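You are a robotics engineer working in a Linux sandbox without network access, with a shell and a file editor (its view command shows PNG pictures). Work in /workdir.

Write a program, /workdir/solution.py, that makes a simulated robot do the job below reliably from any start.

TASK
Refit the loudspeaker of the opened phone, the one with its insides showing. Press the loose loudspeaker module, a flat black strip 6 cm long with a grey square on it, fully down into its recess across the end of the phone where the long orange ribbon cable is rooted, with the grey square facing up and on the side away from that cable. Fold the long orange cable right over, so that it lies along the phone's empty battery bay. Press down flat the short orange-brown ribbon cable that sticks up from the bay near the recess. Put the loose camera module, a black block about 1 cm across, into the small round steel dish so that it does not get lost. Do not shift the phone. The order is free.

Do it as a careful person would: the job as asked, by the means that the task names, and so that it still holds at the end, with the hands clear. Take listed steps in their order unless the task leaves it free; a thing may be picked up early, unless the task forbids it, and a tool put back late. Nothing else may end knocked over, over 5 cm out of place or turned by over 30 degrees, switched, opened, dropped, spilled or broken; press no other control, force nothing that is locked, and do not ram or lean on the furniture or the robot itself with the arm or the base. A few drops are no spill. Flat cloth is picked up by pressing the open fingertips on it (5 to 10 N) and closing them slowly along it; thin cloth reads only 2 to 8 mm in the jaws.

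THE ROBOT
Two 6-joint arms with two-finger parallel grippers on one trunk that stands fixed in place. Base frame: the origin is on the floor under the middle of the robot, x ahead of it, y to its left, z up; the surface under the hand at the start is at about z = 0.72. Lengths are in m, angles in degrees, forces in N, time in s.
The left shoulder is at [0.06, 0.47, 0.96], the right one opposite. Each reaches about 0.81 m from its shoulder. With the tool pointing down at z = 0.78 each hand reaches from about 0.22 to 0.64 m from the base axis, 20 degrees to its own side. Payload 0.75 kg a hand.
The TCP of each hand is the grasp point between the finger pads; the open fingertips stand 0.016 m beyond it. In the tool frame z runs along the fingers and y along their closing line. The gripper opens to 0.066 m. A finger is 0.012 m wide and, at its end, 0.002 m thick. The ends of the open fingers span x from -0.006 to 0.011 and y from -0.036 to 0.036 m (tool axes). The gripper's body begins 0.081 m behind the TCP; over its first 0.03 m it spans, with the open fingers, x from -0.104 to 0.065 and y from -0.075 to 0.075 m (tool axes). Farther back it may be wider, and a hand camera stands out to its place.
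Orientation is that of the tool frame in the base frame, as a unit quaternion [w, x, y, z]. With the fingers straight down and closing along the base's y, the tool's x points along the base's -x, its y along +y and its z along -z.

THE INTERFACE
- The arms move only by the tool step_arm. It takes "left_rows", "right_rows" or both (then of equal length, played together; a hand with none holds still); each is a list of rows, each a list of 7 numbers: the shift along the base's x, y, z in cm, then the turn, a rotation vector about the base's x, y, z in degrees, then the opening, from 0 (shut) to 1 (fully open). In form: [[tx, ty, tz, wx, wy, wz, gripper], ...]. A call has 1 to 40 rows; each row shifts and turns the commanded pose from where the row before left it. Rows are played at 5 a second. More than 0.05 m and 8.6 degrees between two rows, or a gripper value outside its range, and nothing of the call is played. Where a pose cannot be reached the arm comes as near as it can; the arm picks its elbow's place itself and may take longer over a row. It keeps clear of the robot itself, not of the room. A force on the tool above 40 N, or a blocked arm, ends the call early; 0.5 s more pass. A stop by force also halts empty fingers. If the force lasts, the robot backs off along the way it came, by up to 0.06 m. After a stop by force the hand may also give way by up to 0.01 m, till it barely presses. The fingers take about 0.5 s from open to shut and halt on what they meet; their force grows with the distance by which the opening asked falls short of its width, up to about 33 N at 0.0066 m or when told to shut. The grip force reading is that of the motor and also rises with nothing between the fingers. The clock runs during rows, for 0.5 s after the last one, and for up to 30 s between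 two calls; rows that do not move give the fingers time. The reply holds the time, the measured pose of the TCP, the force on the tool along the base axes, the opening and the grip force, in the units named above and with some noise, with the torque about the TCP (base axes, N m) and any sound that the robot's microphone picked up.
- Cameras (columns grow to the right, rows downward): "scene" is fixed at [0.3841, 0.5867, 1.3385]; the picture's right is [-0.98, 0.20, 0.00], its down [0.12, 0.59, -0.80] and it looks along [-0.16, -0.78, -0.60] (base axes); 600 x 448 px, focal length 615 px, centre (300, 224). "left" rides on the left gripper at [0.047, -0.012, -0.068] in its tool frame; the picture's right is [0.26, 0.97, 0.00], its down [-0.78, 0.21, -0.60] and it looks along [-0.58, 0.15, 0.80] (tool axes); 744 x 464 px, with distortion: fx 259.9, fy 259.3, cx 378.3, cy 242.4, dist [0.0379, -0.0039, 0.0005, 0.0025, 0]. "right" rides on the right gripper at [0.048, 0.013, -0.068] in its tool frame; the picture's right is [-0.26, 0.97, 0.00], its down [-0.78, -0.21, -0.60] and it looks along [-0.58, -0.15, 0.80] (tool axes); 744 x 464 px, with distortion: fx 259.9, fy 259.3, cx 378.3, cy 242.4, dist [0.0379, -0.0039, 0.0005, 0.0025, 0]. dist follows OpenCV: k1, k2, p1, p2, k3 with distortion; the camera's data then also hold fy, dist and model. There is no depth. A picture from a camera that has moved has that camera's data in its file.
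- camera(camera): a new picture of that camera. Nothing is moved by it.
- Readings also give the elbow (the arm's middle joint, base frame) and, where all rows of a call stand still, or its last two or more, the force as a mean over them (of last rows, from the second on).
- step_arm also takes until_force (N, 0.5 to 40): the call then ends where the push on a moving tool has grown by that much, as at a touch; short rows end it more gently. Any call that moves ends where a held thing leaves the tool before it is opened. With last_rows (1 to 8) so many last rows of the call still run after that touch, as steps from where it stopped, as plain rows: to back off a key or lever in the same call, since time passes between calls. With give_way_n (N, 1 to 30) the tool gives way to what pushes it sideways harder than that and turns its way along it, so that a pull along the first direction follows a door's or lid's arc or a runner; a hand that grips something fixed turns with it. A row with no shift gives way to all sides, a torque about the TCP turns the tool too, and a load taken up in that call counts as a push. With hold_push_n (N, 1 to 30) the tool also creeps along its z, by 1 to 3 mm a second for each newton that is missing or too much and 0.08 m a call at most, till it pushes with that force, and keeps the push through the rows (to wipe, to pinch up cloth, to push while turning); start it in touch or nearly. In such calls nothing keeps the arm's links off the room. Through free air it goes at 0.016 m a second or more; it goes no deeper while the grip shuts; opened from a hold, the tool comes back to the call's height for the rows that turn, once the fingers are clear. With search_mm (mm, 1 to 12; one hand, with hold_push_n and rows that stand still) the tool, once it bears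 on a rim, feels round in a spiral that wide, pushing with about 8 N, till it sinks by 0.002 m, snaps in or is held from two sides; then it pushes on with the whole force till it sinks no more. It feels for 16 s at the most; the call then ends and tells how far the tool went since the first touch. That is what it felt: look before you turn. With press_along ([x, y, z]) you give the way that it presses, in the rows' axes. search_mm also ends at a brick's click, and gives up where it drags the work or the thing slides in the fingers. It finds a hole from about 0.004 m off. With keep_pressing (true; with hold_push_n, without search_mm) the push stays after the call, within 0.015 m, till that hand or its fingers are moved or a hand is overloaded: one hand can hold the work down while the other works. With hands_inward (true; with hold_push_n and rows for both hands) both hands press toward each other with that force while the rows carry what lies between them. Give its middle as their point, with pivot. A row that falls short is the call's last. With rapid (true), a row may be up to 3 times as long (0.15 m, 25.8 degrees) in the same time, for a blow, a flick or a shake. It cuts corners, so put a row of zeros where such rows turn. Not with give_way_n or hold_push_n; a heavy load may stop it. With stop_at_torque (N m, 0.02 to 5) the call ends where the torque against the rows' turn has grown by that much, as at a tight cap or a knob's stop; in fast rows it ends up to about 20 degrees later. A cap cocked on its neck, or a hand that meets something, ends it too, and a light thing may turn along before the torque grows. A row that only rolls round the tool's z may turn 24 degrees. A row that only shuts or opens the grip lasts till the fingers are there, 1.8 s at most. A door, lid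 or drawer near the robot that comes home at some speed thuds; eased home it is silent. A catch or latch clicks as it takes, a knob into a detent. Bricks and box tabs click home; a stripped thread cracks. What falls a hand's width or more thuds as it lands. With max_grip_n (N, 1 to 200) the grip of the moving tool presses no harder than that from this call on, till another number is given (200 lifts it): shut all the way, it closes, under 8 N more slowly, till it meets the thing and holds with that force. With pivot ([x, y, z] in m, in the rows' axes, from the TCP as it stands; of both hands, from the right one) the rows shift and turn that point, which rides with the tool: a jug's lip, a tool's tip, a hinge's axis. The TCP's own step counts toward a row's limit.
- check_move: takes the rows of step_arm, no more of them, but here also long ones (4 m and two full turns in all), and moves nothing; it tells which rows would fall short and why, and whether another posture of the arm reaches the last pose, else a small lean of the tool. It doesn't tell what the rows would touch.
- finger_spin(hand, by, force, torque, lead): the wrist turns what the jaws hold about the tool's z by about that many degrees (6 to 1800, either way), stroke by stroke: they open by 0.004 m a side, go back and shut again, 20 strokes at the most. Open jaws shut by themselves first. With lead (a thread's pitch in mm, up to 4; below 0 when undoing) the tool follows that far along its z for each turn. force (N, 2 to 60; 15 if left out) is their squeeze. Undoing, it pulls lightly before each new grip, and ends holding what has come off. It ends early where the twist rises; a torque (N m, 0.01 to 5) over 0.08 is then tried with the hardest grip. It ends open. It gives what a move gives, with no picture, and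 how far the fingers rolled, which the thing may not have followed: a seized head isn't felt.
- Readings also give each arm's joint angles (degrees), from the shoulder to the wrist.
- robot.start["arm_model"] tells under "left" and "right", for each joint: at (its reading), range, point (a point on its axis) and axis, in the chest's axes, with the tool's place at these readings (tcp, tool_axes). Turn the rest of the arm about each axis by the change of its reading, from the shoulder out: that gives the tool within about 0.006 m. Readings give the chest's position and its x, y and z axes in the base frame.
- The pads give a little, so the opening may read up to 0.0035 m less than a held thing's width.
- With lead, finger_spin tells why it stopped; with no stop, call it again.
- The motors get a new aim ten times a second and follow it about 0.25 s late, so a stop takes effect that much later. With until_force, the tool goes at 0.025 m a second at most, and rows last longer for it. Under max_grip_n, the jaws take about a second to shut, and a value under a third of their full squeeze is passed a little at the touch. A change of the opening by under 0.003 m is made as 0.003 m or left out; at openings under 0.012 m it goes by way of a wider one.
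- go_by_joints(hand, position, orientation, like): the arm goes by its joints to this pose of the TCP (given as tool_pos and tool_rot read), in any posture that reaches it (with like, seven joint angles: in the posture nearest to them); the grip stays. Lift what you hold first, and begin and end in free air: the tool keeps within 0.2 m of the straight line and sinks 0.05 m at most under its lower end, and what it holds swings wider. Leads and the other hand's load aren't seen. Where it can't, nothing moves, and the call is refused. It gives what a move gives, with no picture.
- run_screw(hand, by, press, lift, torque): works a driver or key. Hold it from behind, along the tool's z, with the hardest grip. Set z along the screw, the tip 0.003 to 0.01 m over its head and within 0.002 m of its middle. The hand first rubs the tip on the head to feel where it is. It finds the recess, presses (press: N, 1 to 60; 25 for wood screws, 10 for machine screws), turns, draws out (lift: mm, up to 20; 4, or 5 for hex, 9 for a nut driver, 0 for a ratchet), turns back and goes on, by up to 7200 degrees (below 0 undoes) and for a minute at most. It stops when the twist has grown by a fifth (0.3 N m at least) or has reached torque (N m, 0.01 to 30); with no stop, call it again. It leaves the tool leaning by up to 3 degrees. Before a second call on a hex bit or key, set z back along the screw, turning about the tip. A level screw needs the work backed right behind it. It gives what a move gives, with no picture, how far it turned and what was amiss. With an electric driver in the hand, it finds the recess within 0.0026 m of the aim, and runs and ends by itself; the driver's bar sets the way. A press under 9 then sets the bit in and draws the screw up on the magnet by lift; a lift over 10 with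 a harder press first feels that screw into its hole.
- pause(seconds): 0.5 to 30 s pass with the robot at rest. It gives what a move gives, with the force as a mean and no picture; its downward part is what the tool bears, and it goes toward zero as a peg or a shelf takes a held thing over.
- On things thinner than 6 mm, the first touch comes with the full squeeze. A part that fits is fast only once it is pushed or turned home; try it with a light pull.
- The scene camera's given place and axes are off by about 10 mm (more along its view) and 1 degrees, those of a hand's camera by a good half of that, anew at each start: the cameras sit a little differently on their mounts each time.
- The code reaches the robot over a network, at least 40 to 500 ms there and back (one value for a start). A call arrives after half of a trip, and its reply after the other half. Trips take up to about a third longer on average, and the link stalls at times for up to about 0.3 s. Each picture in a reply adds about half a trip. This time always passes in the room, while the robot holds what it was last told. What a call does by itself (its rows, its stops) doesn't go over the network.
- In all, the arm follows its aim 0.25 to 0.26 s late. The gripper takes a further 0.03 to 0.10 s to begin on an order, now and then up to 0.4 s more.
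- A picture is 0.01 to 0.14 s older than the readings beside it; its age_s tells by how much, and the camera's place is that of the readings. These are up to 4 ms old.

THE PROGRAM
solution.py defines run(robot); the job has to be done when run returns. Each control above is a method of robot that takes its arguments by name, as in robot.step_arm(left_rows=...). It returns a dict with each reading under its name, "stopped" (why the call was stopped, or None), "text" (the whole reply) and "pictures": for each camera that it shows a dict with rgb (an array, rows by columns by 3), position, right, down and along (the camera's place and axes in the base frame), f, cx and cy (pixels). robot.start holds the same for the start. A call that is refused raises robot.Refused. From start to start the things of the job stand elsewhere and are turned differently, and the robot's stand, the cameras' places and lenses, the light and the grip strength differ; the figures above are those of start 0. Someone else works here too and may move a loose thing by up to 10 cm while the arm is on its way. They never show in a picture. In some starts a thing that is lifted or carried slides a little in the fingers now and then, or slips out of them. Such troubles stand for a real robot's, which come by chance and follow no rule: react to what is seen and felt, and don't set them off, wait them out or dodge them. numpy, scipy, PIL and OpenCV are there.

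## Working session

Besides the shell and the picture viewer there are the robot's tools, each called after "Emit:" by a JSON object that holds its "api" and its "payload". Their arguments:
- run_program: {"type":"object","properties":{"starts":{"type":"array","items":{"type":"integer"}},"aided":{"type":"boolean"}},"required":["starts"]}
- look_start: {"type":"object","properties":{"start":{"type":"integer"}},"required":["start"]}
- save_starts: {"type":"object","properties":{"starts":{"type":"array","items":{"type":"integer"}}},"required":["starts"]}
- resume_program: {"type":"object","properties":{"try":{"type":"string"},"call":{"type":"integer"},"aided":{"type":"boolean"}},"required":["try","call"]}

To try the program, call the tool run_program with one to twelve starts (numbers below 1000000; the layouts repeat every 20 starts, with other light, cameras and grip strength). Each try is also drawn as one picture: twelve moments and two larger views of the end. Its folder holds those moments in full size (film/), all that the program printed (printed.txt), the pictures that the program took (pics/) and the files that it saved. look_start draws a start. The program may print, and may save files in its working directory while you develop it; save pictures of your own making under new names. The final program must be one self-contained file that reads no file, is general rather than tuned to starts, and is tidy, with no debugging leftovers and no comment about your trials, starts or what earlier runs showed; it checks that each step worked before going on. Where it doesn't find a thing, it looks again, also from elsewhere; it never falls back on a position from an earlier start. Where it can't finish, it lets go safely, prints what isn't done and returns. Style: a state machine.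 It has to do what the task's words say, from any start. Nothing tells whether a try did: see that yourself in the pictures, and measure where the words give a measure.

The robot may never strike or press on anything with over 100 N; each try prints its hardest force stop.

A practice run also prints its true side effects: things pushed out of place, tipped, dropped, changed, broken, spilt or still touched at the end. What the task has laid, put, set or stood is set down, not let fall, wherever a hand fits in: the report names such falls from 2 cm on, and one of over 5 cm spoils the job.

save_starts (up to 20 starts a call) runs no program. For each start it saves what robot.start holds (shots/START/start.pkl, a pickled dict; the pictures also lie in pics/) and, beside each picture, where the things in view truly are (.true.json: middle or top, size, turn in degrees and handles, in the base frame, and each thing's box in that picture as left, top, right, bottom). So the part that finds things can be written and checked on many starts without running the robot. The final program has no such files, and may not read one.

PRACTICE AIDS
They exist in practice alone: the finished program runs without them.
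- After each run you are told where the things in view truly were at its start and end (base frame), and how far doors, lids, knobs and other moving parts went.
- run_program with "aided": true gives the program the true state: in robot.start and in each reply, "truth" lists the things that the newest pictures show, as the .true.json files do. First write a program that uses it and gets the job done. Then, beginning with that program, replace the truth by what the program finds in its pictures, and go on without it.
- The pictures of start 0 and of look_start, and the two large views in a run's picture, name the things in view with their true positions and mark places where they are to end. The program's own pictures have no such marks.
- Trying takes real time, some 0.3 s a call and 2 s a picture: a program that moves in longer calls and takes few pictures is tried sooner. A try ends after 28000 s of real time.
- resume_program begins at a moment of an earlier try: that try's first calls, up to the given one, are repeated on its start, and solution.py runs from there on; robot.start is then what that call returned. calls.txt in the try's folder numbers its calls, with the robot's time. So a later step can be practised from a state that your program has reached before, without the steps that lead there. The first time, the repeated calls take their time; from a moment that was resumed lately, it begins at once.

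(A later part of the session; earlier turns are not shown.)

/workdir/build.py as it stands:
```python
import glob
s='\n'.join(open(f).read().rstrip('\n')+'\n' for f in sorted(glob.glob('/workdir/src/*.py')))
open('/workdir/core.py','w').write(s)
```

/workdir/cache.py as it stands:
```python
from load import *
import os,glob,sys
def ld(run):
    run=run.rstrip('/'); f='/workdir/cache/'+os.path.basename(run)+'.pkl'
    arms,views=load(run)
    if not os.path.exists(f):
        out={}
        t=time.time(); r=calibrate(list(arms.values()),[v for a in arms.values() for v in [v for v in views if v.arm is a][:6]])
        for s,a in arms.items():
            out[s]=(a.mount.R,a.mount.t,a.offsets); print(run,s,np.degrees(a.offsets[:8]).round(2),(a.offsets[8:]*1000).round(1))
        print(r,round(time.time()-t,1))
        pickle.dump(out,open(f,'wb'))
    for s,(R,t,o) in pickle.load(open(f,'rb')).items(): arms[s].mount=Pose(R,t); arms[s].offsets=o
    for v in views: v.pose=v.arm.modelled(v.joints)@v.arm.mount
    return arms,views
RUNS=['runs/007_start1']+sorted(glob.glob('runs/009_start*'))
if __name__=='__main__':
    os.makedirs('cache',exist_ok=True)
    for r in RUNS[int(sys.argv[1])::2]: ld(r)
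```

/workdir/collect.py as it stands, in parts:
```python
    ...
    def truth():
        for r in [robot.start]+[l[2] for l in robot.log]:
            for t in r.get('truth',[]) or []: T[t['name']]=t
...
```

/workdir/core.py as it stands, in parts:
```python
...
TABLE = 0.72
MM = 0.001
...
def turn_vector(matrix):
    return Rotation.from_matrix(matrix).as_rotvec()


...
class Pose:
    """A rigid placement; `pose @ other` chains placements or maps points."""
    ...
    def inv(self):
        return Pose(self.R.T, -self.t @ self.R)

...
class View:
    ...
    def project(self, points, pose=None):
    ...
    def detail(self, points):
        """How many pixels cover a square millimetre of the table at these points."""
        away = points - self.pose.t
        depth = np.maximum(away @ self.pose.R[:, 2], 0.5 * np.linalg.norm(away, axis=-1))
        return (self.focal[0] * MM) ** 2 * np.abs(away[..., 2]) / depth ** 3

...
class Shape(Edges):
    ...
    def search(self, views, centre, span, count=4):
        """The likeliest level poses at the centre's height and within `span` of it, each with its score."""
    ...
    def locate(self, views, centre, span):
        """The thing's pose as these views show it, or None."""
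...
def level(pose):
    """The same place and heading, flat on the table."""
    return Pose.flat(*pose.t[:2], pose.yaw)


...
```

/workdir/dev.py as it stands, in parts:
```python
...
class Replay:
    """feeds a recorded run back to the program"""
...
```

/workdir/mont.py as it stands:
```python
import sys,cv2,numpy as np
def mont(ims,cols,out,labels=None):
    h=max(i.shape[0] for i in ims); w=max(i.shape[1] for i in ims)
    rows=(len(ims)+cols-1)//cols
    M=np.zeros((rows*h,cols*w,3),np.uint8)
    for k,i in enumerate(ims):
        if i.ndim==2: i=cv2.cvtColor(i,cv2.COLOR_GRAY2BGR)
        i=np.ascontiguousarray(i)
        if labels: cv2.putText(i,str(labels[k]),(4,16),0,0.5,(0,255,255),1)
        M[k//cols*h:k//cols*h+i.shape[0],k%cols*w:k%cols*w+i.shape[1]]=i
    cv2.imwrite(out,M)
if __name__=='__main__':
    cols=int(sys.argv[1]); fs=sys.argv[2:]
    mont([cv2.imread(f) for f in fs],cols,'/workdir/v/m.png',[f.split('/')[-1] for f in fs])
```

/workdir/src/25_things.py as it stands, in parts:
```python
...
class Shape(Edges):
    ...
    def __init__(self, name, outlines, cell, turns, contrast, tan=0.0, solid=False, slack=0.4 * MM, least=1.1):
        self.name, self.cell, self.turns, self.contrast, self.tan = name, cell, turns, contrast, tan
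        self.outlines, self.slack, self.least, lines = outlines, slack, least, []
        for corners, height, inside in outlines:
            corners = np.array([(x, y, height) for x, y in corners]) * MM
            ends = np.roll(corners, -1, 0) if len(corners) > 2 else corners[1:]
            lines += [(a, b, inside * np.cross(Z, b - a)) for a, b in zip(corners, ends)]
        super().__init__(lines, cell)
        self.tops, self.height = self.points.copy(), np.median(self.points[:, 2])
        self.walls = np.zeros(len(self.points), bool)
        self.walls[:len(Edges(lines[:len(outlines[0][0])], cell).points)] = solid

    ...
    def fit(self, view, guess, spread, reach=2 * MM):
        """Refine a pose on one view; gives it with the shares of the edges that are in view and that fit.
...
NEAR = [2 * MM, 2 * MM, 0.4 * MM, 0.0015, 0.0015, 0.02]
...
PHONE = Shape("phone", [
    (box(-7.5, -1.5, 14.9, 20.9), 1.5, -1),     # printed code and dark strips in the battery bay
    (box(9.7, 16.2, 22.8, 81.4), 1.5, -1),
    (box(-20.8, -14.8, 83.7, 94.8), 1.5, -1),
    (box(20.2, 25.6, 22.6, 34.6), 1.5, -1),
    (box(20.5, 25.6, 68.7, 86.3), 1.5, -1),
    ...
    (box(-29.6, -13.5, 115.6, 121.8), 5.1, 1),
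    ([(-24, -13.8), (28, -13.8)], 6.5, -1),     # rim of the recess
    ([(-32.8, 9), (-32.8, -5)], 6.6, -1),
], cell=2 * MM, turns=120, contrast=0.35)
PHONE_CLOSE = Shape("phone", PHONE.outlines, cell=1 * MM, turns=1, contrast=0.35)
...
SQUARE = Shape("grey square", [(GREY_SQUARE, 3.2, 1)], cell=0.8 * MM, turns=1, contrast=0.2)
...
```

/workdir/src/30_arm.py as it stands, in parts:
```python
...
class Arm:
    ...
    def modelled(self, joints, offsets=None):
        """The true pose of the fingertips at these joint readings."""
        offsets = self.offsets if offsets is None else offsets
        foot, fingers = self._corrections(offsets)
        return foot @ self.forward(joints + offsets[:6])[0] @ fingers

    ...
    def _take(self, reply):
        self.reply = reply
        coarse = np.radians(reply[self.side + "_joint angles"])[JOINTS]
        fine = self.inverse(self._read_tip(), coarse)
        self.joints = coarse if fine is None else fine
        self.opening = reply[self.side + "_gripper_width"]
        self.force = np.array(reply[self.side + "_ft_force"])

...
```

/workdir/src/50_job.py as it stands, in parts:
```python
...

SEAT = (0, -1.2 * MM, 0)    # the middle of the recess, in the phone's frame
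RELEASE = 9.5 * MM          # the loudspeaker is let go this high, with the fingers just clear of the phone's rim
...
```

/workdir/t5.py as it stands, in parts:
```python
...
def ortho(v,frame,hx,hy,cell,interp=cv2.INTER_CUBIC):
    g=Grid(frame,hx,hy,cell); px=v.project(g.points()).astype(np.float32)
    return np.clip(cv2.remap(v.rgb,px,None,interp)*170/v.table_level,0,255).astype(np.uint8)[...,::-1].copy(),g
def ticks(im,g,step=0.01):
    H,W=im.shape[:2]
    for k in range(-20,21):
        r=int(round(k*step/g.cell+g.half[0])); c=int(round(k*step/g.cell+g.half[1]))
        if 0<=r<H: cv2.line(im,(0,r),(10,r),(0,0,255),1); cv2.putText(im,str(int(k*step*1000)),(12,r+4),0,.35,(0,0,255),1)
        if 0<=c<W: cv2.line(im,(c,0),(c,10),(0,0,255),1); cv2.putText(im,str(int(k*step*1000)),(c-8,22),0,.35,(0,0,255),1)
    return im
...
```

Emit:
{"api": "run_program", "payload": {"starts": [1], "aided": true}}

```text
start 1: the program ran to its end; ended at 406 s after 185 calls; force stops 0; side effects: none; picture: runs/018_start1/film.png
truly, at the start (base frame, m): old loudspeaker module middle [0.487, 0.05, 0.722], turned -90.0 degrees; phone speaker seat top [0.342, -0.028, 0.722], turned -92.0 degrees; wide orange flat cable middle [0.375, -0.025, 0.742], turned to 60.0 degrees (shut 0.0, open 180.0); short brown flat cable middle [0.321, -0.002, 0.738], turned to 52.0 degrees (shut 0.0, open 100.0); front camera module middle [0.427, 0.03, 0.722], turned -126.0 degrees; steel screw dish middle [0.546, -0.02, 0.728], turned 23.0 degrees; wide cable plug middle [0.389, -0.062, 0.791], turned to -11.0 degrees (shut -25.0, open 1.0); wide cable middle middle [0.382, -0.042, 0.768], turned to -7.1 degrees (shut -25.0, open 1.0); old phone battery middle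 [0.408, -0.116, 0.722], turned -136.0 degrees; old phone battery pull tab middle [0.436, -0.144, 0.722], turned to -9.0 degrees (shut -9.0, open 180.0); old phone battery lead middle [0.43, -0.065, 0.723], turned to -0.1 degrees (shut -10.0, open 170.0); fine tweezer leaf middle [0.335, 0.168, 0.724], turned to 8.2 degrees (shut 0.0, open 8.0); fine tweezers middle [0.343, 0.175, 0.724], turned 1.0 degrees; opened phone middle [0.346, 0.033, 0.724], turned -92.0 degrees; new phone battery lead middle [0.567, -0.201, 0.723], turned to -0.1 degrees (shut -10.0, open 170.0); precision screwdriver middle [0.389, 0.194, 0.726], turned -37.0 degrees
truly, at the end (base frame, m): old loudspeaker module middle [0.342, -0.026, 0.726], turned -92.0 degrees; phone speaker seat top [0.341, -0.027, 0.722], turned -92.0 degrees; wide orange flat cable middle [0.371, 0.002, 0.727], turned to 180.0 degrees (shut 0.0, open 180.0); short brown flat cable middle [0.32, 0.007, 0.723], turned to -0.0 degrees (shut 0.0, open 100.0); front camera module middle [0.547, -0.019, 0.726], turned -151.0 degrees; steel screw dish middle [0.545, -0.021, 0.728], turned 23.0 degrees; old blue toothbrush middle [0.347, 0.304, 0.727], turned -90.0 degrees; navy tin lid middle [0.449, 0.283, 0.736], turned -90.0 degrees; brackets drawer middle [0.549, -0.333, 0.788], slid to 0.0 (shut 0.0, open 0.105); small parts cabinet middle [0.545, -0.42, 0.798], turned 90.0 degrees; ribbed pry tool middle [0.351, 0.235, 0.724], turned 171.0 degrees; solder paste box middle [0.478, 0.263, 0.738], turned -115.0 degrees; black pry card middle [0.439, 0.283, 0.72], turned -90.0 degrees; perforated tweezer leaf middle [0.341, 0.207, 0.726], turned to 1.7 degrees (shut 0.0, open 2.0); clear parts tub middle [0.51, 0.298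, 0.75], turned -46.0 degrees; blue flux box middle [0.511, 0.244, 0.75], turned -46.0 degrees
truly, parts that move: wide orange flat cable turns from 0 (shut) to 180 (open) degrees: 60 at the start, 60 to 180 on the way, 180 at the end; short brown flat cable turns from 0 (shut) to 100 (open) degrees: 52 at the start, -0 to 52 on the way, -0 at the end; wide cable plug turns from -25 (shut) to 1 (open) degrees: -11 at the start, -12.4 to -3.3 on the way, -3.3 at the end; wide cable middle turns from -25 (shut) to 1 (open) degrees: -7.1 at the start, -7.1 to 1 on the way, 1 at the end; old phone battery pull tab turns from -9 (shut) to 180 (open) degrees: -9 at the start, -9 to -9 on the way, -9 at the end; old phone battery lead turns from -10 (shut) to 170 (open) degrees: -0.1 at the start, -0.1 to -0.1 on the way, -0.1 at the end; fine tweezer leaf turns from 0 (shut) to 8 (open) degrees: 8.2 at the start, 8.2 to 8.2 on the way, 8.2 at the end; new phone battery lead turns from -10 (shut) to 170 (open) degrees: -0.1 at the start, -0.1 to -0.1 on the way, -0.1 at the end
.0
   [call 130 truth] spk=(0.341, -0.028, 0.746, -91.0, 1)
[131]   phone [341.9 -24.1 719.8] -1.3
[131]   fit grey square [-0.  0. -0.] [ 0.1 -0.  -0. ] 1.0 1.0
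   [call 132 truth] spk=(0.342, -0.028, 0.737, -92.0, 1)
   [call 133 truth] spk=(0.342, -0.025, 0.728, -91.0, 1)
   [call 134 truth] spk=(0.341, -0.024, 0.728, -92.0, 1)
   [call 135 truth] spk=(0.343, -0.026, 0.729, -92.0, 1)
   [call 136 truth] spk=(0.342, -0.026, 0.729, -92.0, 1)
   [call 138 truth] spk=(0.343, -0.026, 0.73, -91.0, 1)
   [call 139 truth] spk=(0.342, -0.026, 0.73, -91.0, 1)
   [call 140 truth] spk=(0.342, -0.026, 0.73, -92.0, 1)
[141]   phone [341.4 -24.3 720.1] -1.6
[141]   fit grey square [-0.   0.1 -0.1] [ 0.4 -0.   0. ] 1.0 1.0
   [call 142 truth] spk=(0.341, -0.026, 0.73, -92.0, 1)
   [call 145 truth] spk=(0.342, -0.026, 0.73, -92.0, 1)
[146]   phone [341.4 -24.3 720.1] -1.6
[146]   fit grey square [-0.  0. -0.] [ 0.2 -0.   0. ] 1.0 0.99
   [call 147 truth] spk=(0.342, -0.027, 0.726, -92.0, 9)
[148] == check_speaker t=301
[148]   plan ('left', [(-2, 5)])
[150]   spot phone [341.4 -25.8 719.5] -1.7
[150]   fit grey square [-0.1  0.4 -0.1] [0.  0.  0.4] 1.0 0.99
[150]   covered True [-0.05 -0.05 -0.04 -0.04]
[150] == press_speaker t=310
[150]   plan ('right', [(-2, 5), (-2, 5)])
[154]   spot phone [341.8 -25.6 719.6] -1.5
   [call 158 truth] spk=(0.342, -0.026, 0.726, -92.0, 9) seat=(0.341, -0.027, 0.722, -92.0, None)
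[160]   touch [-0.3 -0.1  0.8] [-0.5 -0.3 11.6]
[162]   press [342.7 -26.8 726.7] [ 5.  10.3 34.2]
[164] == check_speaker t=341
[164]   plan ('left', [(-2, 5)])
[169]   spot phone [341.6 -25.2 719.5] -1.6
[169]   fit grey square [-0.   0.5 -0. ] [0.  0.  0.3] 1.0 1.0
[169]   covered True [-0.03 -0.05 -0.03 -0.06]
[169] == check_long_cable t=360
[169]   plan ('left', [(-2, 5)])
[171]   spot phone [341.6 -25.3 719.7] -1.6
[171]   angle long cable -4.0 1.0
[171] == check_short_cable t=362
[171]   plan ('left', [(-2, 5)])
[173]   spot phone [341.4 -25.2 719.6] -1.7
[173]   angle short cable 4.0 0.56
[173] == check_module t=363
[173]   plan ('right', [(60, 25)])
[177]   spot dish [545.  -20.3 721.2] 2.4
[179]   spot dish [545.  -19.4 720.1] 1.5
[179]   locate camera module 1 (array([545.3, -17.2, 721.6]), np.float64(-153.0))
[179] == check_speaker t=382
[179]   plan ('left', [(-2, 5)])
[184]   spot phone [341.5 -25.3 719.5] -1.6
[184]   fit grey square [ 0.   0.8 -0.1] [0. 0. 1.] 1.0 1.0
[184]   covered True [-0.06 -0.07 -0.05 -0.04]
[184] == finish t=399
All done.
```

```bash
cd /workdir && grep -v truth runs/018_start1/printed.txt | sed -n 1,75p; cat > t24.py <<'E'
from t5 import *
import sys
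ims=[];lab=[]
def add(v,run,z):
    s=v.truth['phone speaker seat']['top']
    ph=PHONE.locate([v],(s[0],s[1]+0.06,TABLE),(0.1,0.14))
    if ph is None: print('no phone',run,v.call); return
    ph,vi,ag=PHONE_CLOSE.fit(v,level(ph),NEAR)
    print(v.call,'cam',(ph.inv()@v.pose.t*1000).round(),(ph.t*1000).round(1),round(ag,2))
    im,g=ortho(v,ph@Pose(t=(0,0,z*MM)),0.04,0.022,0.00012); ims.append(ticks(im,g,0.005)); lab.append(f'{v.call} z={z}')
r=sys.argv[1]; arms,views=ld('runs/'+r)
for a in sys.argv[2:]:
    c,z=a.split(':'); add([v for v in views if v.call==int(c)][0],r,float(z))
mont(ims,4,'v/m.png',lab)
E
python3 t24.py 018_start1 131:6.5 146:6.5 150:6.5 154:6.5
```

```text
[0] == survey t=0
[30]   locate phone 12 (array([342.2, -26.1, 719.6]), np.float64(-1.0))
[30]   locate loudspeaker 12 (array([486.5,  52.1, 720.1]), np.float64(0.0))
[30]   locate camera module 12 (array([425.6,  30.5, 720. ]), np.float64(-124.0))
[30]   locate dish 12 (array([545. , -17.6, 720.4]), np.float64(-3.0))
[30] == check_long_cable t=53
[30]   plan ('left', [(-1, 5)])
[35]   spot phone [342.3 -26.1 719.6] -1.4
[35]   angle long cable 136.0 0.95
[35] == raise_long_cable t=90
[35]   plan ('right', [(-1, 10), (-1, 10)])
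[39]   spot phone [342.9 -26.  719.7] -1.3
[45] == check_long_cable t=122
[45]   plan ('left', [(-1, 5)])
[50]   spot phone [342.1 -26.1 719.4] -1.4
[50]   angle long cable 72.0 0.54
[50] == lay_long_cable t=141
[50]   plan ('left', [(-1, 5), (-1, 5)])
[52]   spot phone [342.1 -26.  719.4] -1.4
[59]   touch [-2.3  2.5 -0.1] [-5.4  9.1  6.6]
[61] == check_long_cable t=162
[61]   plan ('left', [(-1, 5)])
[63]   spot phone [341.7 -25.6 719.7] -1.4
[63]   angle long cable -4.0 1.0
[63] == check_short_cable t=164
[63]   plan ('left', [(-1, 5)])
[65]   spot phone [341.8 -25.9 719.4] -1.4
[65]   angle short cable 52.0 0.91
[65] == lay_short_cable t=166
[65]   plan ('left', [(-1, 5), (-1, 5)])
[67]   spot phone [342.  -25.6 719.4] -1.4
[74]   touch [-0.1  1.1  0.1] [-6.  13.7  7.9]
[76] == check_short_cable t=183
[76]   plan ('left', [(-1, 5)])
[78]   spot phone [341.7 -25.6 719.5] -1.4
[78]   angle short cable 4.0 0.56
[78] == check_module t=185
[78] == pick_module t=185
[78]   plan ('right', [(-124, -10), (-150, -25)])
[82]   locate camera module 1 (array([425.3,  30.4, 720. ]), np.float64(-131.0))
[82]   spot camera module [425.3  30.4 720. ] -131.0
[84]   locate camera module 1 (array([424.3,  29.9, 720.3]), np.float64(-139.0))
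[84]   spot camera module [424.3  29.9 720.3] -138.9
[98]   touch [ 0.8 -0.  -0.3] [-16.4 -21.1   8. ]
[101]   picked 7.0
[101] == drop_module t=223
[101]   plan ('right', [(-139, -10), (-150, -25)])
[103]   spot dish [543.5 -18.7 719.5] 1.1
[109] == check_module t=238
[109]   plan ('right', [(30, 25)])
[111]   spot dish [544.5 -19.8 721.5] 4.4
[113]   spot dish [545.1 -19.3 720. ] 2.5
[113]   locate camera module 1 (array([545.9, -17.3, 721.5]), np.float64(-154.0))
[113] == check_speaker t=247
[113] == pick_speaker t=247
[113]   plan ('left', [(-90, 5), (-91, 5)])
[118]   spot loudspeaker [486.5  52.  720.2] 0.2
[120]   spot loudspeaker [486.4  51.9 720.2] 0.2
[125]   touch [-0.8  0.3 -0.1] [-19.3  17.4   7.7]
[128]   picked 58.3
[128] == insert_speaker t=278
[129]   fit loudspeaker [-0.  -0.5  0.2] [-1.3  0.1  0.3] 0.88 1.0
[129]   fit grey square [-0.   0.  -0.1] [-0.2 -0.  -0. ] 1.0 1.0
[131]   phone [341.9 -24.1 719.8] -1.3
[131]   fit grey square [-0.  0. -0.] [ 0.1 -0.  -0. ] 1.0 1.0
[141]   phone [341.4 -24.3 720.1] -1.6
[141]   fit grey square [-0.   0.1 -0.1] [ 0.4 -0.   0. ] 1.0 1.0
[146]   phone [341.4 -24.3 720.1] -1.6
[146]   fit grey square [-0.  0. -0.] [ 0.2 -0.   0. ] 1.0 0.99
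[148] == check_speaker t=301
[148]   plan ('left', [(-2, 5)])
[150]   spot phone [341.4 -25.8 719.5] -1.7
[150]   fit grey square [-0.1  0.4 -0.1] [0.  0.  0.4] 1.0 0.99
[150]   covered True [-0.05 -0.05 -0.04 -0.04]
[150] == press_speaker t=310
runs/018_start1 left [ 0.56 -0.12  0.24 -3.25  1.36  0.06  0.2   0.08] [ 3.4 -3.5 -1.4 -0.2  0.1 -0.8]
runs/018_start1 right [ 1.44  0.53 -0.33 -3.76 -0.84  2.22 -0.3  -0.39] [-3.4  3.5  0.4 -0.1 -1.1  0.5]
None 14.4
131 cam [ 18. -39. 124.] [341.9 -24.1 719.8] 0.9
146 cam [ 20. -38. 108.] [341.4 -24.3 720.1] 0.94
150 cam [ 26.  74. 226.] [341.4 -25.8 719.4] 0.94
154 cam [ 19.  43. 202.] [341.8 -25.6 719.5] 0.93
```

View /workdir/v/m.png

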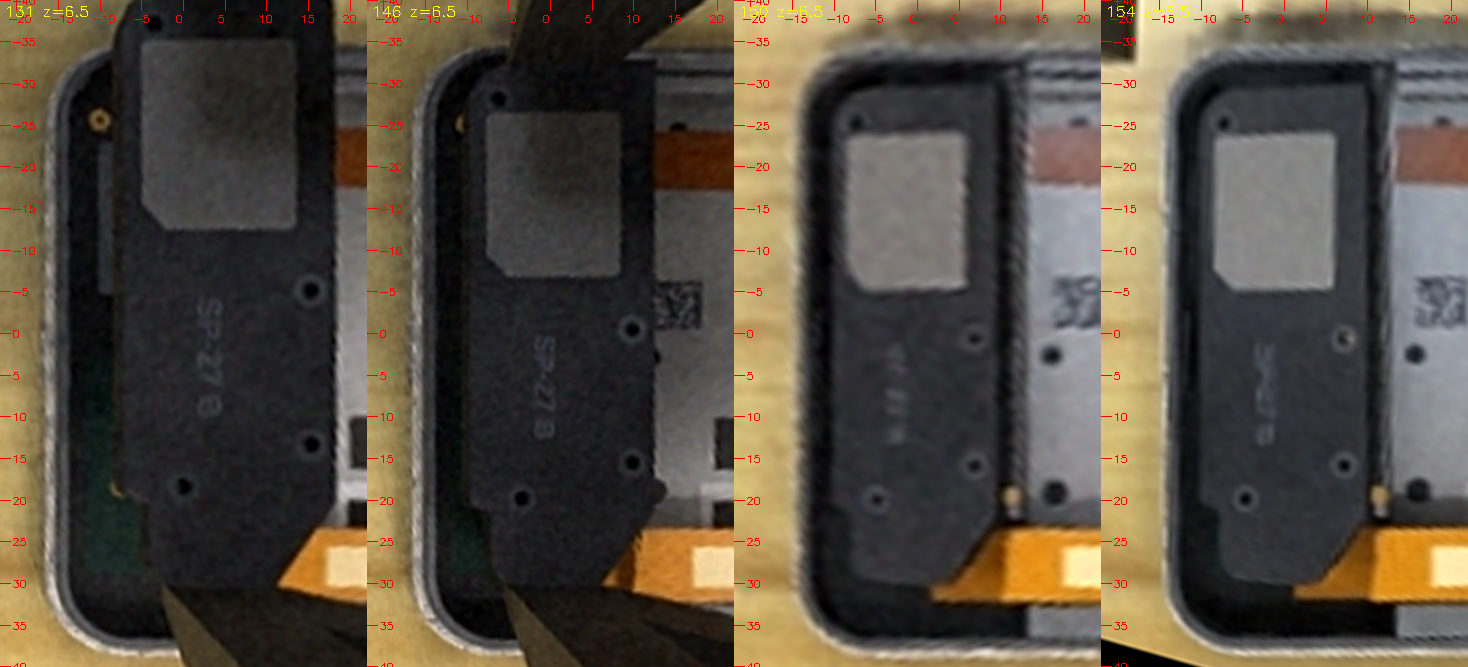

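```bash
cd /workdir && cat > t25.py <<'E'
"""held speaker estimate vs truth along a run; phone fits"""
from t5 import *
import sys
r=sys.argv[1]; c0,c1=int(sys.argv[2]),int(sys.argv[3])
arms,views=ld('runs/'+r); rec=Replay('runs/'+r).rec
v=[v for v in views if v.call==c0][0]; a=v.arm
tip=a.modelled(v.joints); T=v.truth['old loudspeaker module']
g=SPEAKER.search([v],np.array([*T['centre'][:2],T['centre'][2]-0.0016]),(0.06,0.06),1)[0][0]
p,_,ag=SPEAKER.fit(v,g,HELD); p,_,ag=SPEAKER.fit(v,p,HELD); held=tip.inv()@p; print(ag,(held.t*1000).round(2), 'mount',(a.mount.t*1000).round(1))
D=[]
for n in range(c0-1,c1):
    name,kw,rep=rec[n]
    if name!='step_arm': continue
    a._take(rep); t=[t for t in rep['truth'] if t['name']=='old loudspeaker module']
    if not t: continue
    e=(a.tip@held@(Z*1.6*MM)-t[0]['centre'])*1000; D.append(e); print(n+1,(a.tip@held@(Z*1.6*MM)*1000).round(1),e.round(1))
print('mean',np.mean(D[1:],0).round(2))
for v in views:
    s=v.truth['phone speaker seat']['top']
    if v.detail(np.array(s))<1: continue
    ph=PHONE.locate([v],(s[0],s[1]+0.06,TABLE),(0.1,0.14))
    if ph is None: continue
    ph,vi,ag=PHONE_CLOSE.fit(v,level(ph),NEAR)
    print(v.call,v.arm.side,'cam',(ph.inv()@v.pose.t*1000).round(),'ph-seat',((ph.t-(s[0],s[1],TABLE))*1000).round(1),np.degrees(turn_vector(ph.R)).round(2),round(vi,2),round(ag,2),s)
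E
python3 t25.py 018_start1 129 146; python3 t25.py 017_start7 86 96
```

```text
1.0 [-0.62  0.04  0.24] mount [ 42.  -19.8 -95.4]
130 [340.8 -27.4 746.9] [-0.2  0.6  0.9]
132 [341.7 -27.  737.7] [-0.3  1.   0.7]
133 [341.4 -24.4 728.5] [-0.6  0.6  0.5]
134 [341.  -23.6 729.4] [0.  0.4 1.4]
135 [342.7 -25.2 729.9] [-0.3  0.8  0.9]
136 [342.1 -24.8 729.9] [0.1 1.2 0.9]
137 [342.  -25.  730.2] [0.  1.  1.2]
138 [342.3 -25.5 730.5] [-0.7  0.5  0.5]
139 [342.2 -25.5 730.6] [0.2 0.5 0.6]
140 [342.1 -25.5 730.6] [0.1 0.5 0.6]
142 [340.8 -25.4 730.3] [-0.2  0.6  0.3]
143 [340.7 -25.2 730.2] [-0.3  0.8  0.2]
144 [340.8 -25.1 731.1] [-0.2  0.9  1.1]
145 [341.6 -25.6 731.1] [-0.4  0.4  1.1]
mean [-0.19  0.72  0.75]
5 left cam [ -5. 115. 284.] ph-seat [ 0.8  1.5 -1.1] [-0.12 -0.   -1.39] 0.9 0.98 [0.342, -0.028, 0.722]
22 right cam [ 48. -87. 250.] ph-seat [0.3 2.  0.2] [ 0.07 -0.06 -1.33] 0.96 0.97 [0.342, -0.028, 0.722]
26 right cam [141.   9. 246.] ph-seat [-0.5  2.5 -1.1] [-0.1   0.01 -1.37] 0.97 0.96 [0.342, -0.028, 0.722]
28 right cam [ 30.  50. 237.] ph-seat [ 0.2  2.  -0.5] [-0.12  0.   -1.38] 1.0 0.99 [0.342, -0.028, 0.722]
30 right cam [ 62. -67. 215.] ph-seat [0.5 1.9 0.2] [ 0.11 -0.07 -1.34] 0.65 0.95 [0.342, -0.028, 0.722]
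35 left cam [ 27.  75. 224.] ph-seat [ 0.3  2.  -0.6] [-0.1   0.   -1.39] 1.0 0.99 [0.342, -0.028, 0.722]
39 right cam [  4.  46. 202.] ph-seat [ 0.9  2.  -0.1] [-0.22  0.01 -1.29] 1.0 0.98 [0.342, -0.028, 0.722]
50 left cam [ 26.  75. 223.] ph-seat [ 0.1  1.9 -0.7] [-0.1   0.01 -1.4 ] 1.0 0.98 [0.342, -0.028, 0.722]
52 left cam [ 26.  74. 223.] ph-seat [ 0.1  2.  -0.7] [-0.11  0.02 -1.39] 1.0 0.99 [0.342, -0.028, 0.722]
63 left cam [ 25.  74. 227.] ph-seat [ 0.7  2.4 -0.4] [-0.1   0.01 -1.4 ] 1.0 0.95 [0.341, -0.028, 0.722]
65 left cam [ 27.  74. 226.] ph-seat [ 0.7  2.1 -0.7] [-0.12  0.   -1.39] 1.0 0.94 [0.341, -0.028, 0.722]
67 left cam [ 25.  75. 226.] ph-seat [ 1.   2.4 -0.7] [-0.1   0.01 -1.39] 1.0 0.96 [0.341, -0.028, 0.722]
78 left cam [ 26.  74. 226.] ph-seat [ 0.7  2.4 -0.7] [-0.14 -0.01 -1.39] 1.0 0.93 [0.341, -0.028, 0.722]
82 right cam [ 40.   6. 193.] ph-seat [ 0.9  2.9 -1.1] [-0.07 -0.02 -1.28] 0.61 0.93 [0.341, -0.028, 0.722]
118 left cam [165.  58. 217.] ph-seat [0.5 2.3 0.3] [-0.11 -0.05 -1.54] 0.87 0.81 [0.341, -0.028, 0.722]
131 left cam [ 18. -39. 124.] ph-seat [ 0.9  3.9 -0.2] [-0.03 -0.01 -1.29] 1.0 0.9 [0.341, -0.028, 0.722]
141 left cam [ 20. -37. 107.] ph-seat [0.4 3.7 0.1] [-0.08 -0.   -1.58] 0.98 0.94 [0.341, -0.028, 0.722]
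146 left cam [ 20. -38. 108.] ph-seat [0.4 3.7 0.1] [-0.07  0.04 -1.56] 0.98 0.94 [0.341, -0.028, 0.722]
150 left cam [ 26.  74. 226.] ph-seat [ 0.4  2.2 -0.6] [-0.12  0.01 -1.64] 1.0 0.94 [0.341, -0.028, 0.722]
154 right cam [ 19.  43. 202.] ph-seat [ 0.8  2.4 -0.5] [-0.14 -0.02 -1.52] 1.0 0.93 [0.341, -0.028, 0.722]
169 left cam [ 27.  73. 223.] ph-seat [ 0.6  1.8 -0.5] [-0.11  0.   -1.58] 1.0 0.95 [0.341, -0.027, 0.722]
171 left cam [ 26.  74. 221.] ph-seat [ 0.6  1.8 -0.4] [-0.12 -0.01 -1.58] 1.0 0.95 [0.341, -0.027, 0.722]
173 left cam [ 26.  75. 226.] ph-seat [ 0.4  1.8 -0.5] [-0.13  0.01 -1.64] 1.0 0.95 [0.341, -0.027, 0.722]
177 right cam [188. -44. 209.] ph-seat [ 0.   1.9 -0.7] [-0.19 -0.06 -1.65] 0.6 0.84 [0.341, -0.027, 0.722]
184 left cam [ 26.  71. 224.] ph-seat [ 0.5  1.7 -0.6] [-0.13 -0.   -1.59] 1.0 0.94 [0.341, -0.027, 0.722]
1.0 [-0.89  0.06  1.39] mount [ 39.9 -12.6 -70.9]
87 [345.  -25.3 748.6] [ 1.   3.7 -0.4]
89 [344.3 -26.1 733.6] [ 1.3  3.9 -0.4]
90 [343.8 -26.1 733.8] [ 1.8  3.9 -0.2]
91 [343.8 -26.  732.4] [ 0.8  4.  -0.6]
92 [344.2 -26.8 733.2] [ 1.2  3.2 -0.8]
93 [344.3 -26.  729.8] [1.3 4.  0.8]
94 [342.9 -23.8 730.2] [1.9 4.2 1.2]
95 [343.4 -24.5 730.5] [1.4 3.5 0.5]
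96 [343.6 -24.7 730.9] [1.6 3.3 0.9]
mean [1.42 3.75 0.18]
5 left cam [ -5. 123. 261.] ph-seat [ 1.7  3.8 -2.3] [-0.03  0.04 -0.91] 0.93 0.99 [0.342, -0.028, 0.722]
11 left cam [157.  59. 241.] ph-seat [-0.1  5.1 -1.9] [-0.02  0.07 -1.  ] 1.0 0.96 [0.342, -0.028, 0.722]
13 left cam [ 51.  14. 232.] ph-seat [ 1.1  5.3 -1.2] [-0.18 -0.01 -0.94] 0.93 0.98 [0.342, -0.028, 0.722]
20 right cam [-11. -80. 285.] ph-seat [ 1.5  6.5 -1.7] [-0.07  0.11 -0.88] 1.0 0.96 [0.342, -0.028, 0.722]
28 right cam [ 45.  44. 259.] ph-seat [ 1.1  5.1 -1.7] [-0.13  0.02 -0.91] 1.0 0.98 [0.342, -0.028, 0.722]
30 right cam [ 81. -78. 234.] ph-seat [ 1.1  5.6 -0.7] [ 0.01 -0.02 -0.74] 0.55 0.98 [0.342, -0.028, 0.722]
32 right cam [ 20.  41. 230.] ph-seat [ 1.5  5.1 -1.3] [-0.11  0.   -0.94] 1.0 0.98 [0.342, -0.028, 0.722]
43 left cam [ 26.  66. 194.] ph-seat [ 1.1  4.8 -1.2] [-0.12 -0.   -0.93] 1.0 0.99 [0.342, -0.028, 0.722]
61 left cam [ 27.  67. 204.] ph-seat [ 1.1  5.  -1.3] [-0.13  0.03 -0.97] 1.0 0.95 [0.342, -0.028, 0.722]
72 left cam [156.  60. 198.] ph-seat [ 1.1  4.5 -0.4] [-0.05 -0.01 -1.09] 1.0 0.82 [0.342, -0.028, 0.722]
88 left cam [ 14. -35. 103.] ph-seat [1.8 4.4 0.3] [ 0.13 -0.09 -1.13] 1.0 0.84 [0.342, -0.028, 0.722]
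97 left cam [ 13. -35.  85.] ph-seat [ 1.8  4.5 -0. ] [ 0.28 -0.1  -1.13] 0.98 0.88 [0.342, -0.028, 0.722]
106 left cam [ 16. -37.  79.] ph-seat [1.9 3.7 0.1] [ 0.3  -0.15 -0.5 ] 0.98 0.89 [0.342, -0.025, 0.722]
108 left cam [ 16. -38.  80.] ph-seat [ 1.8  4.  -0.8] [ 0.57 -0.18 -0.45] 1.0 0.88 [0.342, -0.025, 0.722]
111 left cam [ 12. -38. 195.] ph-seat [1.5 4.  0.2] [ 0.08 -0.03 -0.41] 1.0 0.91 [0.342, -0.025, 0.722]
114 left cam [ 13. -40. 107.] ph-seat [ 1.9  4.3 -0.5] [ 0.48 -0.11 -0.38] 1.0 0.87 [0.342, -0.025, 0.722]
128 left cam [ 12. -42. 109.] ph-seat [ 1.8  4.  -0.5] [ 0.46 -0.1  -0.54] 1.0 0.88 [0.341, -0.023, 0.722]
138 left cam [ 11. -40. 104.] ph-seat [ 1.9  6.7 -0.8] [ 0.12  0.07 -0.48] 1.0 0.93 [0.342, -0.026, 0.722]
151 left cam [ 11. -37. 108.] ph-seat [ 2.3  4.6 -0.4] [ 0.45 -0.06 -0.2 ] 1.0 0.87 [0.343, -0.027, 0.722]
162 left cam [ 12. -38. 106.] ph-seat [ 2.3  4.6 -0.5] [ 0.47 -0.07 -0.21] 1.0 0.88 [0.343, -0.027, 0.722]
176 left cam [ 12. -37. 104.] ph-seat [ 2.7  4.1 -0.5] [ 0.47 -0.07 -0.17] 1.0 0.88 [0.343, -0.027, 0.722]
189 left cam [ 12. -37. 104.] ph-seat [ 1.9  3.8 -0.4] [ 0.43 -0.05 -0.19] 1.0 0.88 [0.344, -0.027, 0.722]
201 left cam [ 11. -37. 105.] ph-seat [ 2.4  4.3 -0.4] [ 0.46 -0.08  0.06] 1.0 0.88 [0.345, -0.028, 0.722]
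```

```bash
cd /workdir && cat > t26.py <<'E'
from t5 import *
ims=[]
for r,c0,c in (('018_start1',129,146),('017_start7',86,97)):
    arms,views=ld('runs/'+r)
    v=[v for v in views if v.call==c0][0]; a=v.arm
    tip=a.modelled(v.joints); T=v.truth['old loudspeaker module']
    g=SPEAKER.search([v],np.array([*T['centre'][:2],T['centre'][2]-0.0016]),(0.06,0.06),1)[0][0]
    p,_,ag=SPEAKER.fit(v,g,HELD); p,_,ag=SPEAKER.fit(v,p,HELD); held=tip.inv()@p
    v0=v; p0=p
    v=[v for v in views if v.call==c][0]; s=v.truth['phone speaker seat']['top']
    ph=PHONE.locate([v],(s[0],s[1]+0.06,TABLE),(0.1,0.14)); ph,vi,ag=PHONE_CLOSE.fit(v,level(ph),NEAR)
    sp=a.modelled(v.joints)@held
    print(r,'spk in phone',((ph.inv()@sp).t*1000).round(2),np.degrees(turn_vector((ph.inv()@sp).R)).round(1),'f',v.focal,v.centre,v.dist)
    for vv,items in ((v0,[(p0,SPEAKER)]),(v,[(sp,SPEAKER),(ph,PHONE_CLOSE)])):
        k=3.5; cx,cy=vv.project(items[0][0].t).astype(int); x0,y0=cx-105,cy-55
        im=np.clip(vv.rgb*230/vv.table_level,0,255).astype(np.uint8)[y0:y0+135,x0:x0+210,::-1]
        im=cv2.resize(im,None,fx=k,fy=k,interpolation=cv2.INTER_CUBIC)
        for (pose,sh),col in zip(items,((0,255,0),(0,0,255))):
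            for p in vv.project(pose@sh.tops): cv2.circle(im,tuple(np.round((p-(x0,y0)+0.5)*k-0.5).astype(int)),1,col,-1)
        ims.append(im)
mont(ims,2,'v/m.png')
E
python3 t26.py
```

```text
018_start1 spk in phone [ 0.25 -0.94  9.56] [ 0.1 -0.1 -0. ] f [259.9 259.3] [377.8 241.9] [ 0.0379 -0.0039  0.0005  0.0025  0.    ]
017_start7 spk in phone [-0.17 -0.7   9.44] [-0.5  0.1  0. ] f [259.9 259.3] [377.8 241.9] [ 0.0379 -0.0039  0.0005  0.0025  0.    ]
```

View /workdir/v/m.png

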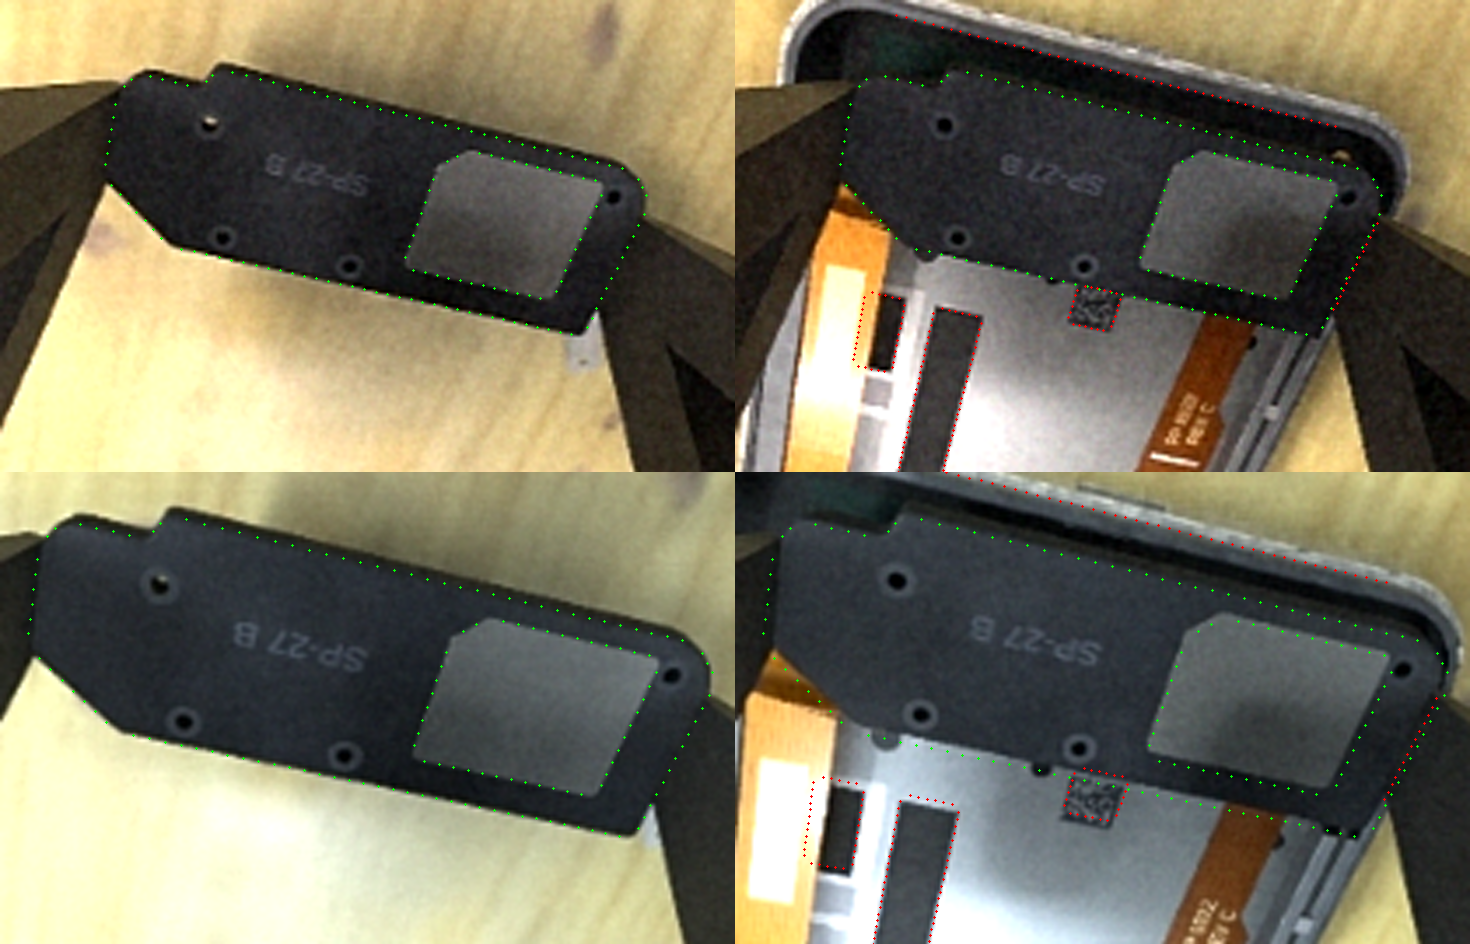

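```bash
cd /workdir && python3 - <<'E'
p='src/25_things.py'; s=open(p).read()
s=s.replace('''    ([(-24, -13.8), (28, -13.8)], 6.5, -1),     # rim of the recess
    ([(-32.8, 9), (-32.8, -5)], 6.6, -1),
''','')
s=s.replace("            ends = np.roll(corners, -1, 0) if len(corners) > 2 else corners[1:]\n            lines += [(a, b, inside * np.cross(Z, b - a)) for a, b in zip(corners, ends)]",
"            lines += [(a, b, inside * np.cross(Z, b - a)) for a, b in zip(corners, np.roll(corners, -1, 0))]")
open(p,'w').write(s)
p='src/50_job.py'; s=open(p).read()
s=s.replace("SEAT = (0, -1.2 * MM, 0)    #","SEAT = (-0.3 * MM, -2 * MM, 0)  #")
open(p,'w').write(s)
E
python3 build.py
cat > t27.py <<'E'
from t5 import *
FREE=[3*MM,3*MM,2*MM,0.1,0.1,0.05]
for r,lo in (('018_start1',131),('017_start7',88),('014_start7',83)):
    arms,views=ld('runs/'+r)
    for v in views:
        if v.call<lo: continue
        s=v.truth['phone speaker seat']['top']; T=v.truth['old loudspeaker module']
        if v.detail(np.array(s))<1: continue
        ph=PHONE.locate([v],(s[0],s[1]+0.06,TABLE),(0.1,0.14))
        if ph is None: continue
        F=[PHONE_CLOSE.fit(v,level(ph)@Pose(t=Y*k*MM),NEAR) for k in (0,-2.5,2.5)]
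        ph,vi,ag=max(F,key=lambda f:f[2])
        out=[r,v.call,'cam',(ph.inv()@v.pose.t*1000).round(),'ph-seat',((ph.t-(s[0],s[1],TABLE))*1000).round(1),np.round([f[2] for f in F],2)]
        if T['centre'][2]<0.7275:
            p,vi,ag=SQUARE.fit(v,ph@Pose(t=np.add(SEAT,Z*2.2*MM)),FREE,4*MM); d=ph.inv()@p
            out+=['| sq',(d.t*1000).round(1),np.degrees(turn_vector(d.R)).round(1),round(ag,2),'true tilt',T['tilt']]
        print(*out)
E
python3 t27.py
```

```text
018_start1 131 cam [ 18. -39. 124.] ph-seat [0.9 3.6 0.1] [0.91 0.91 0.91]
018_start1 141 cam [ 20. -37. 107.] ph-seat [0.4 3.5 0.3] [0.94 0.94 0.94]
018_start1 146 cam [ 20. -37. 108.] ph-seat [0.4 3.5 0.2] [0.94 0.94 0.94]
018_start1 150 cam [ 26.  74. 226.] ph-seat [ 0.4  2.3 -0.9] [0.94 0.6  0.93] | sq [ 0.  -0.3  3.4] [ 5.8  0.8 -0.3] 1.0 true tilt 9
018_start1 154 cam [ 19.  43. 202.] ph-seat [ 0.8  2.5 -0.9] [0.93 0.93 0.93] | sq [0.1 0.  3.9] [ 8.3  0.8 -0.6] 1.0 true tilt 9
018_start1 169 cam [ 27.  73. 224.] ph-seat [ 0.6  1.9 -0.9] [0.94 0.61 0.83] | sq [ 0.1 -0.2  3.3] [ 6.4  1.5 -0.5] 1.0 true tilt 9
018_start1 171 cam [ 26.  74. 221.] ph-seat [ 0.6  1.8 -0.7] [0.94 0.61 0.72] | sq [ 0.1 -0.2  3.3] [ 6.2  1.6 -0.3] 1.0 true tilt 9
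018_start1 173 cam [ 26.  75. 226.] ph-seat [ 0.4  1.8 -0.8] [0.94 0.61 0.94] | sq [ 0.1 -0.4  2.6] [6.  0.9 0.1] 1.0 true tilt 9
018_start1 184 cam [ 26.  71. 224.] ph-seat [ 0.5  1.7 -0.9] [0.94 0.61 0.6 ] | sq [0.2 0.1 3.9] [6.6 0.2 0.1] 1.0 true tilt 9
017_start7 88 cam [ 14. -36. 104.] ph-seat [ 1.9  5.8 -0.6] [0.86 0.86 0.86]
017_start7 97 cam [ 12. -36.  86.] ph-seat [ 1.8  6.1 -0.7] [0.93 0.93 0.92]
017_start7 106 cam [ 16. -39.  80.] ph-seat [ 1.9  5.3 -0.5] [0.93 0.93 0.92] | sq [-2.3 -1.6  5.3] [-0.1  3.2  1.5] 1.0 true tilt 3
017_start7 108 cam [ 15. -40.  80.] ph-seat [ 1.8  5.4 -0.6] [0.93 0.93 0.93] | sq [-2.4 -1.7  2.1] [-0.3  0.3  1.6] 1.0 true tilt 0
017_start7 111 cam [ 12. -40. 196.] ph-seat [ 1.5  5.2 -1.1] [0.92 0.92 0.93] | sq [-2.4 -1.6  2.4] [-1.   0.6  1.6] 1.0 true tilt 0
017_start7 114 cam [ 12. -42. 107.] ph-seat [ 1.8  5.7 -0.7] [0.92 0.92 0.92] | sq [-2.5 -1.6  1.9] [0.1 0.5 1.5] 1.0 true tilt 0
017_start7 128 cam [ 11. -44. 109.] ph-seat [ 1.8  5.5 -0.8] [0.92 0.92 0.92] | sq [-2.6 -1.2  2.2] [-0.6  0.3  1.6] 1.0 true tilt 0
017_start7 138 cam [ 11. -40. 104.] ph-seat [ 1.9  6.4 -0.6] [0.93 0.93 0.93] | sq [-2.6 -1.3  2.4] [-0.4  0.1  1.4] 1.0 true tilt 0
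017_start7 151 cam [ 10. -39. 108.] ph-seat [ 2.3  6.  -0.7] [0.92 0.93 0.93] | sq [-2.4 -1.4  1.9] [0.  0.5 1.5] 0.99 true tilt 0
017_start7 162 cam [ 12. -40. 106.] ph-seat [ 2.3  6.  -0.8] [0.92 0.92 0.92] | sq [-2.3 -1.5  2.1] [-0.4  0.5  1.6] 1.0 true tilt 0
017_start7 176 cam [ 12. -38. 104.] ph-seat [ 2.6  5.4 -0.7] [0.93 0.93 0.93] | sq [-2.2 -1.6  2. ] [-0.2  0.5  1.6] 1.0 true tilt 0
017_start7 189 cam [ 12. -39. 105.] ph-seat [ 1.8  5.2 -0.8] [0.92 0.92 0.92] | sq [-2.1 -1.7  2.2] [-0.1  0.1  1.4] 0.99 true tilt 0
017_start7 201 cam [ 11. -39. 105.] ph-seat [ 2.3  5.7 -0.6] [0.92 0.92 0.92] | sq [-2.1 -1.6  1.8] [0.  0.7 1.5] 1.0 true tilt 0
014_start7 83 cam [ 12. -36.  97.] ph-seat [ 2.1  6.1 -0.9] [0.86 0.86 0.86]
014_start7 84 cam [ 12. -36.  97.] ph-seat [ 2.   6.1 -0.8] [0.86 0.86 0.86]
014_start7 91 cam [ 10. -33.  83.] ph-seat [ 2.   6.  -0.8] [0.91 0.91 0.91]
014_start7 92 cam [ 10. -33.  83.] ph-seat [ 2.   6.1 -0.8] [0.91 0.91 0.91]
014_start7 99 cam [ 12. -34.  83.] ph-seat [ 2.8  6.3 -0.7] [0.92 0.92 0.92]
014_start7 100 cam [ 12. -34.  83.] ph-seat [ 2.8  6.3 -0.7] [0.92 0.91 0.92]
014_start7 102 cam [ 12. -35.  84.] ph-seat [ 2.7  6.5 -0.8] [0.93 0.93 0.93] | sq [-0.7  0.1  3.6] [11.   0.8  0.4] 0.98 true tilt 11
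014_start7 104 cam [ 11. -23. 202.] ph-seat [ 2.7  6.  -1.1] [0.92 0.93 0.92] | sq [-0.8 -0.1  2.7] [3.1 3.4 0.7] 1.0 true tilt 11
014_start7 106 cam [ 40.  64. 198.] ph-seat [ 2.1  5.1 -1.5] [0.92 0.59 0.59] | sq [-0.5  0.2  3.9] [9.2 0.9 0.2] 1.0 true tilt 11
```

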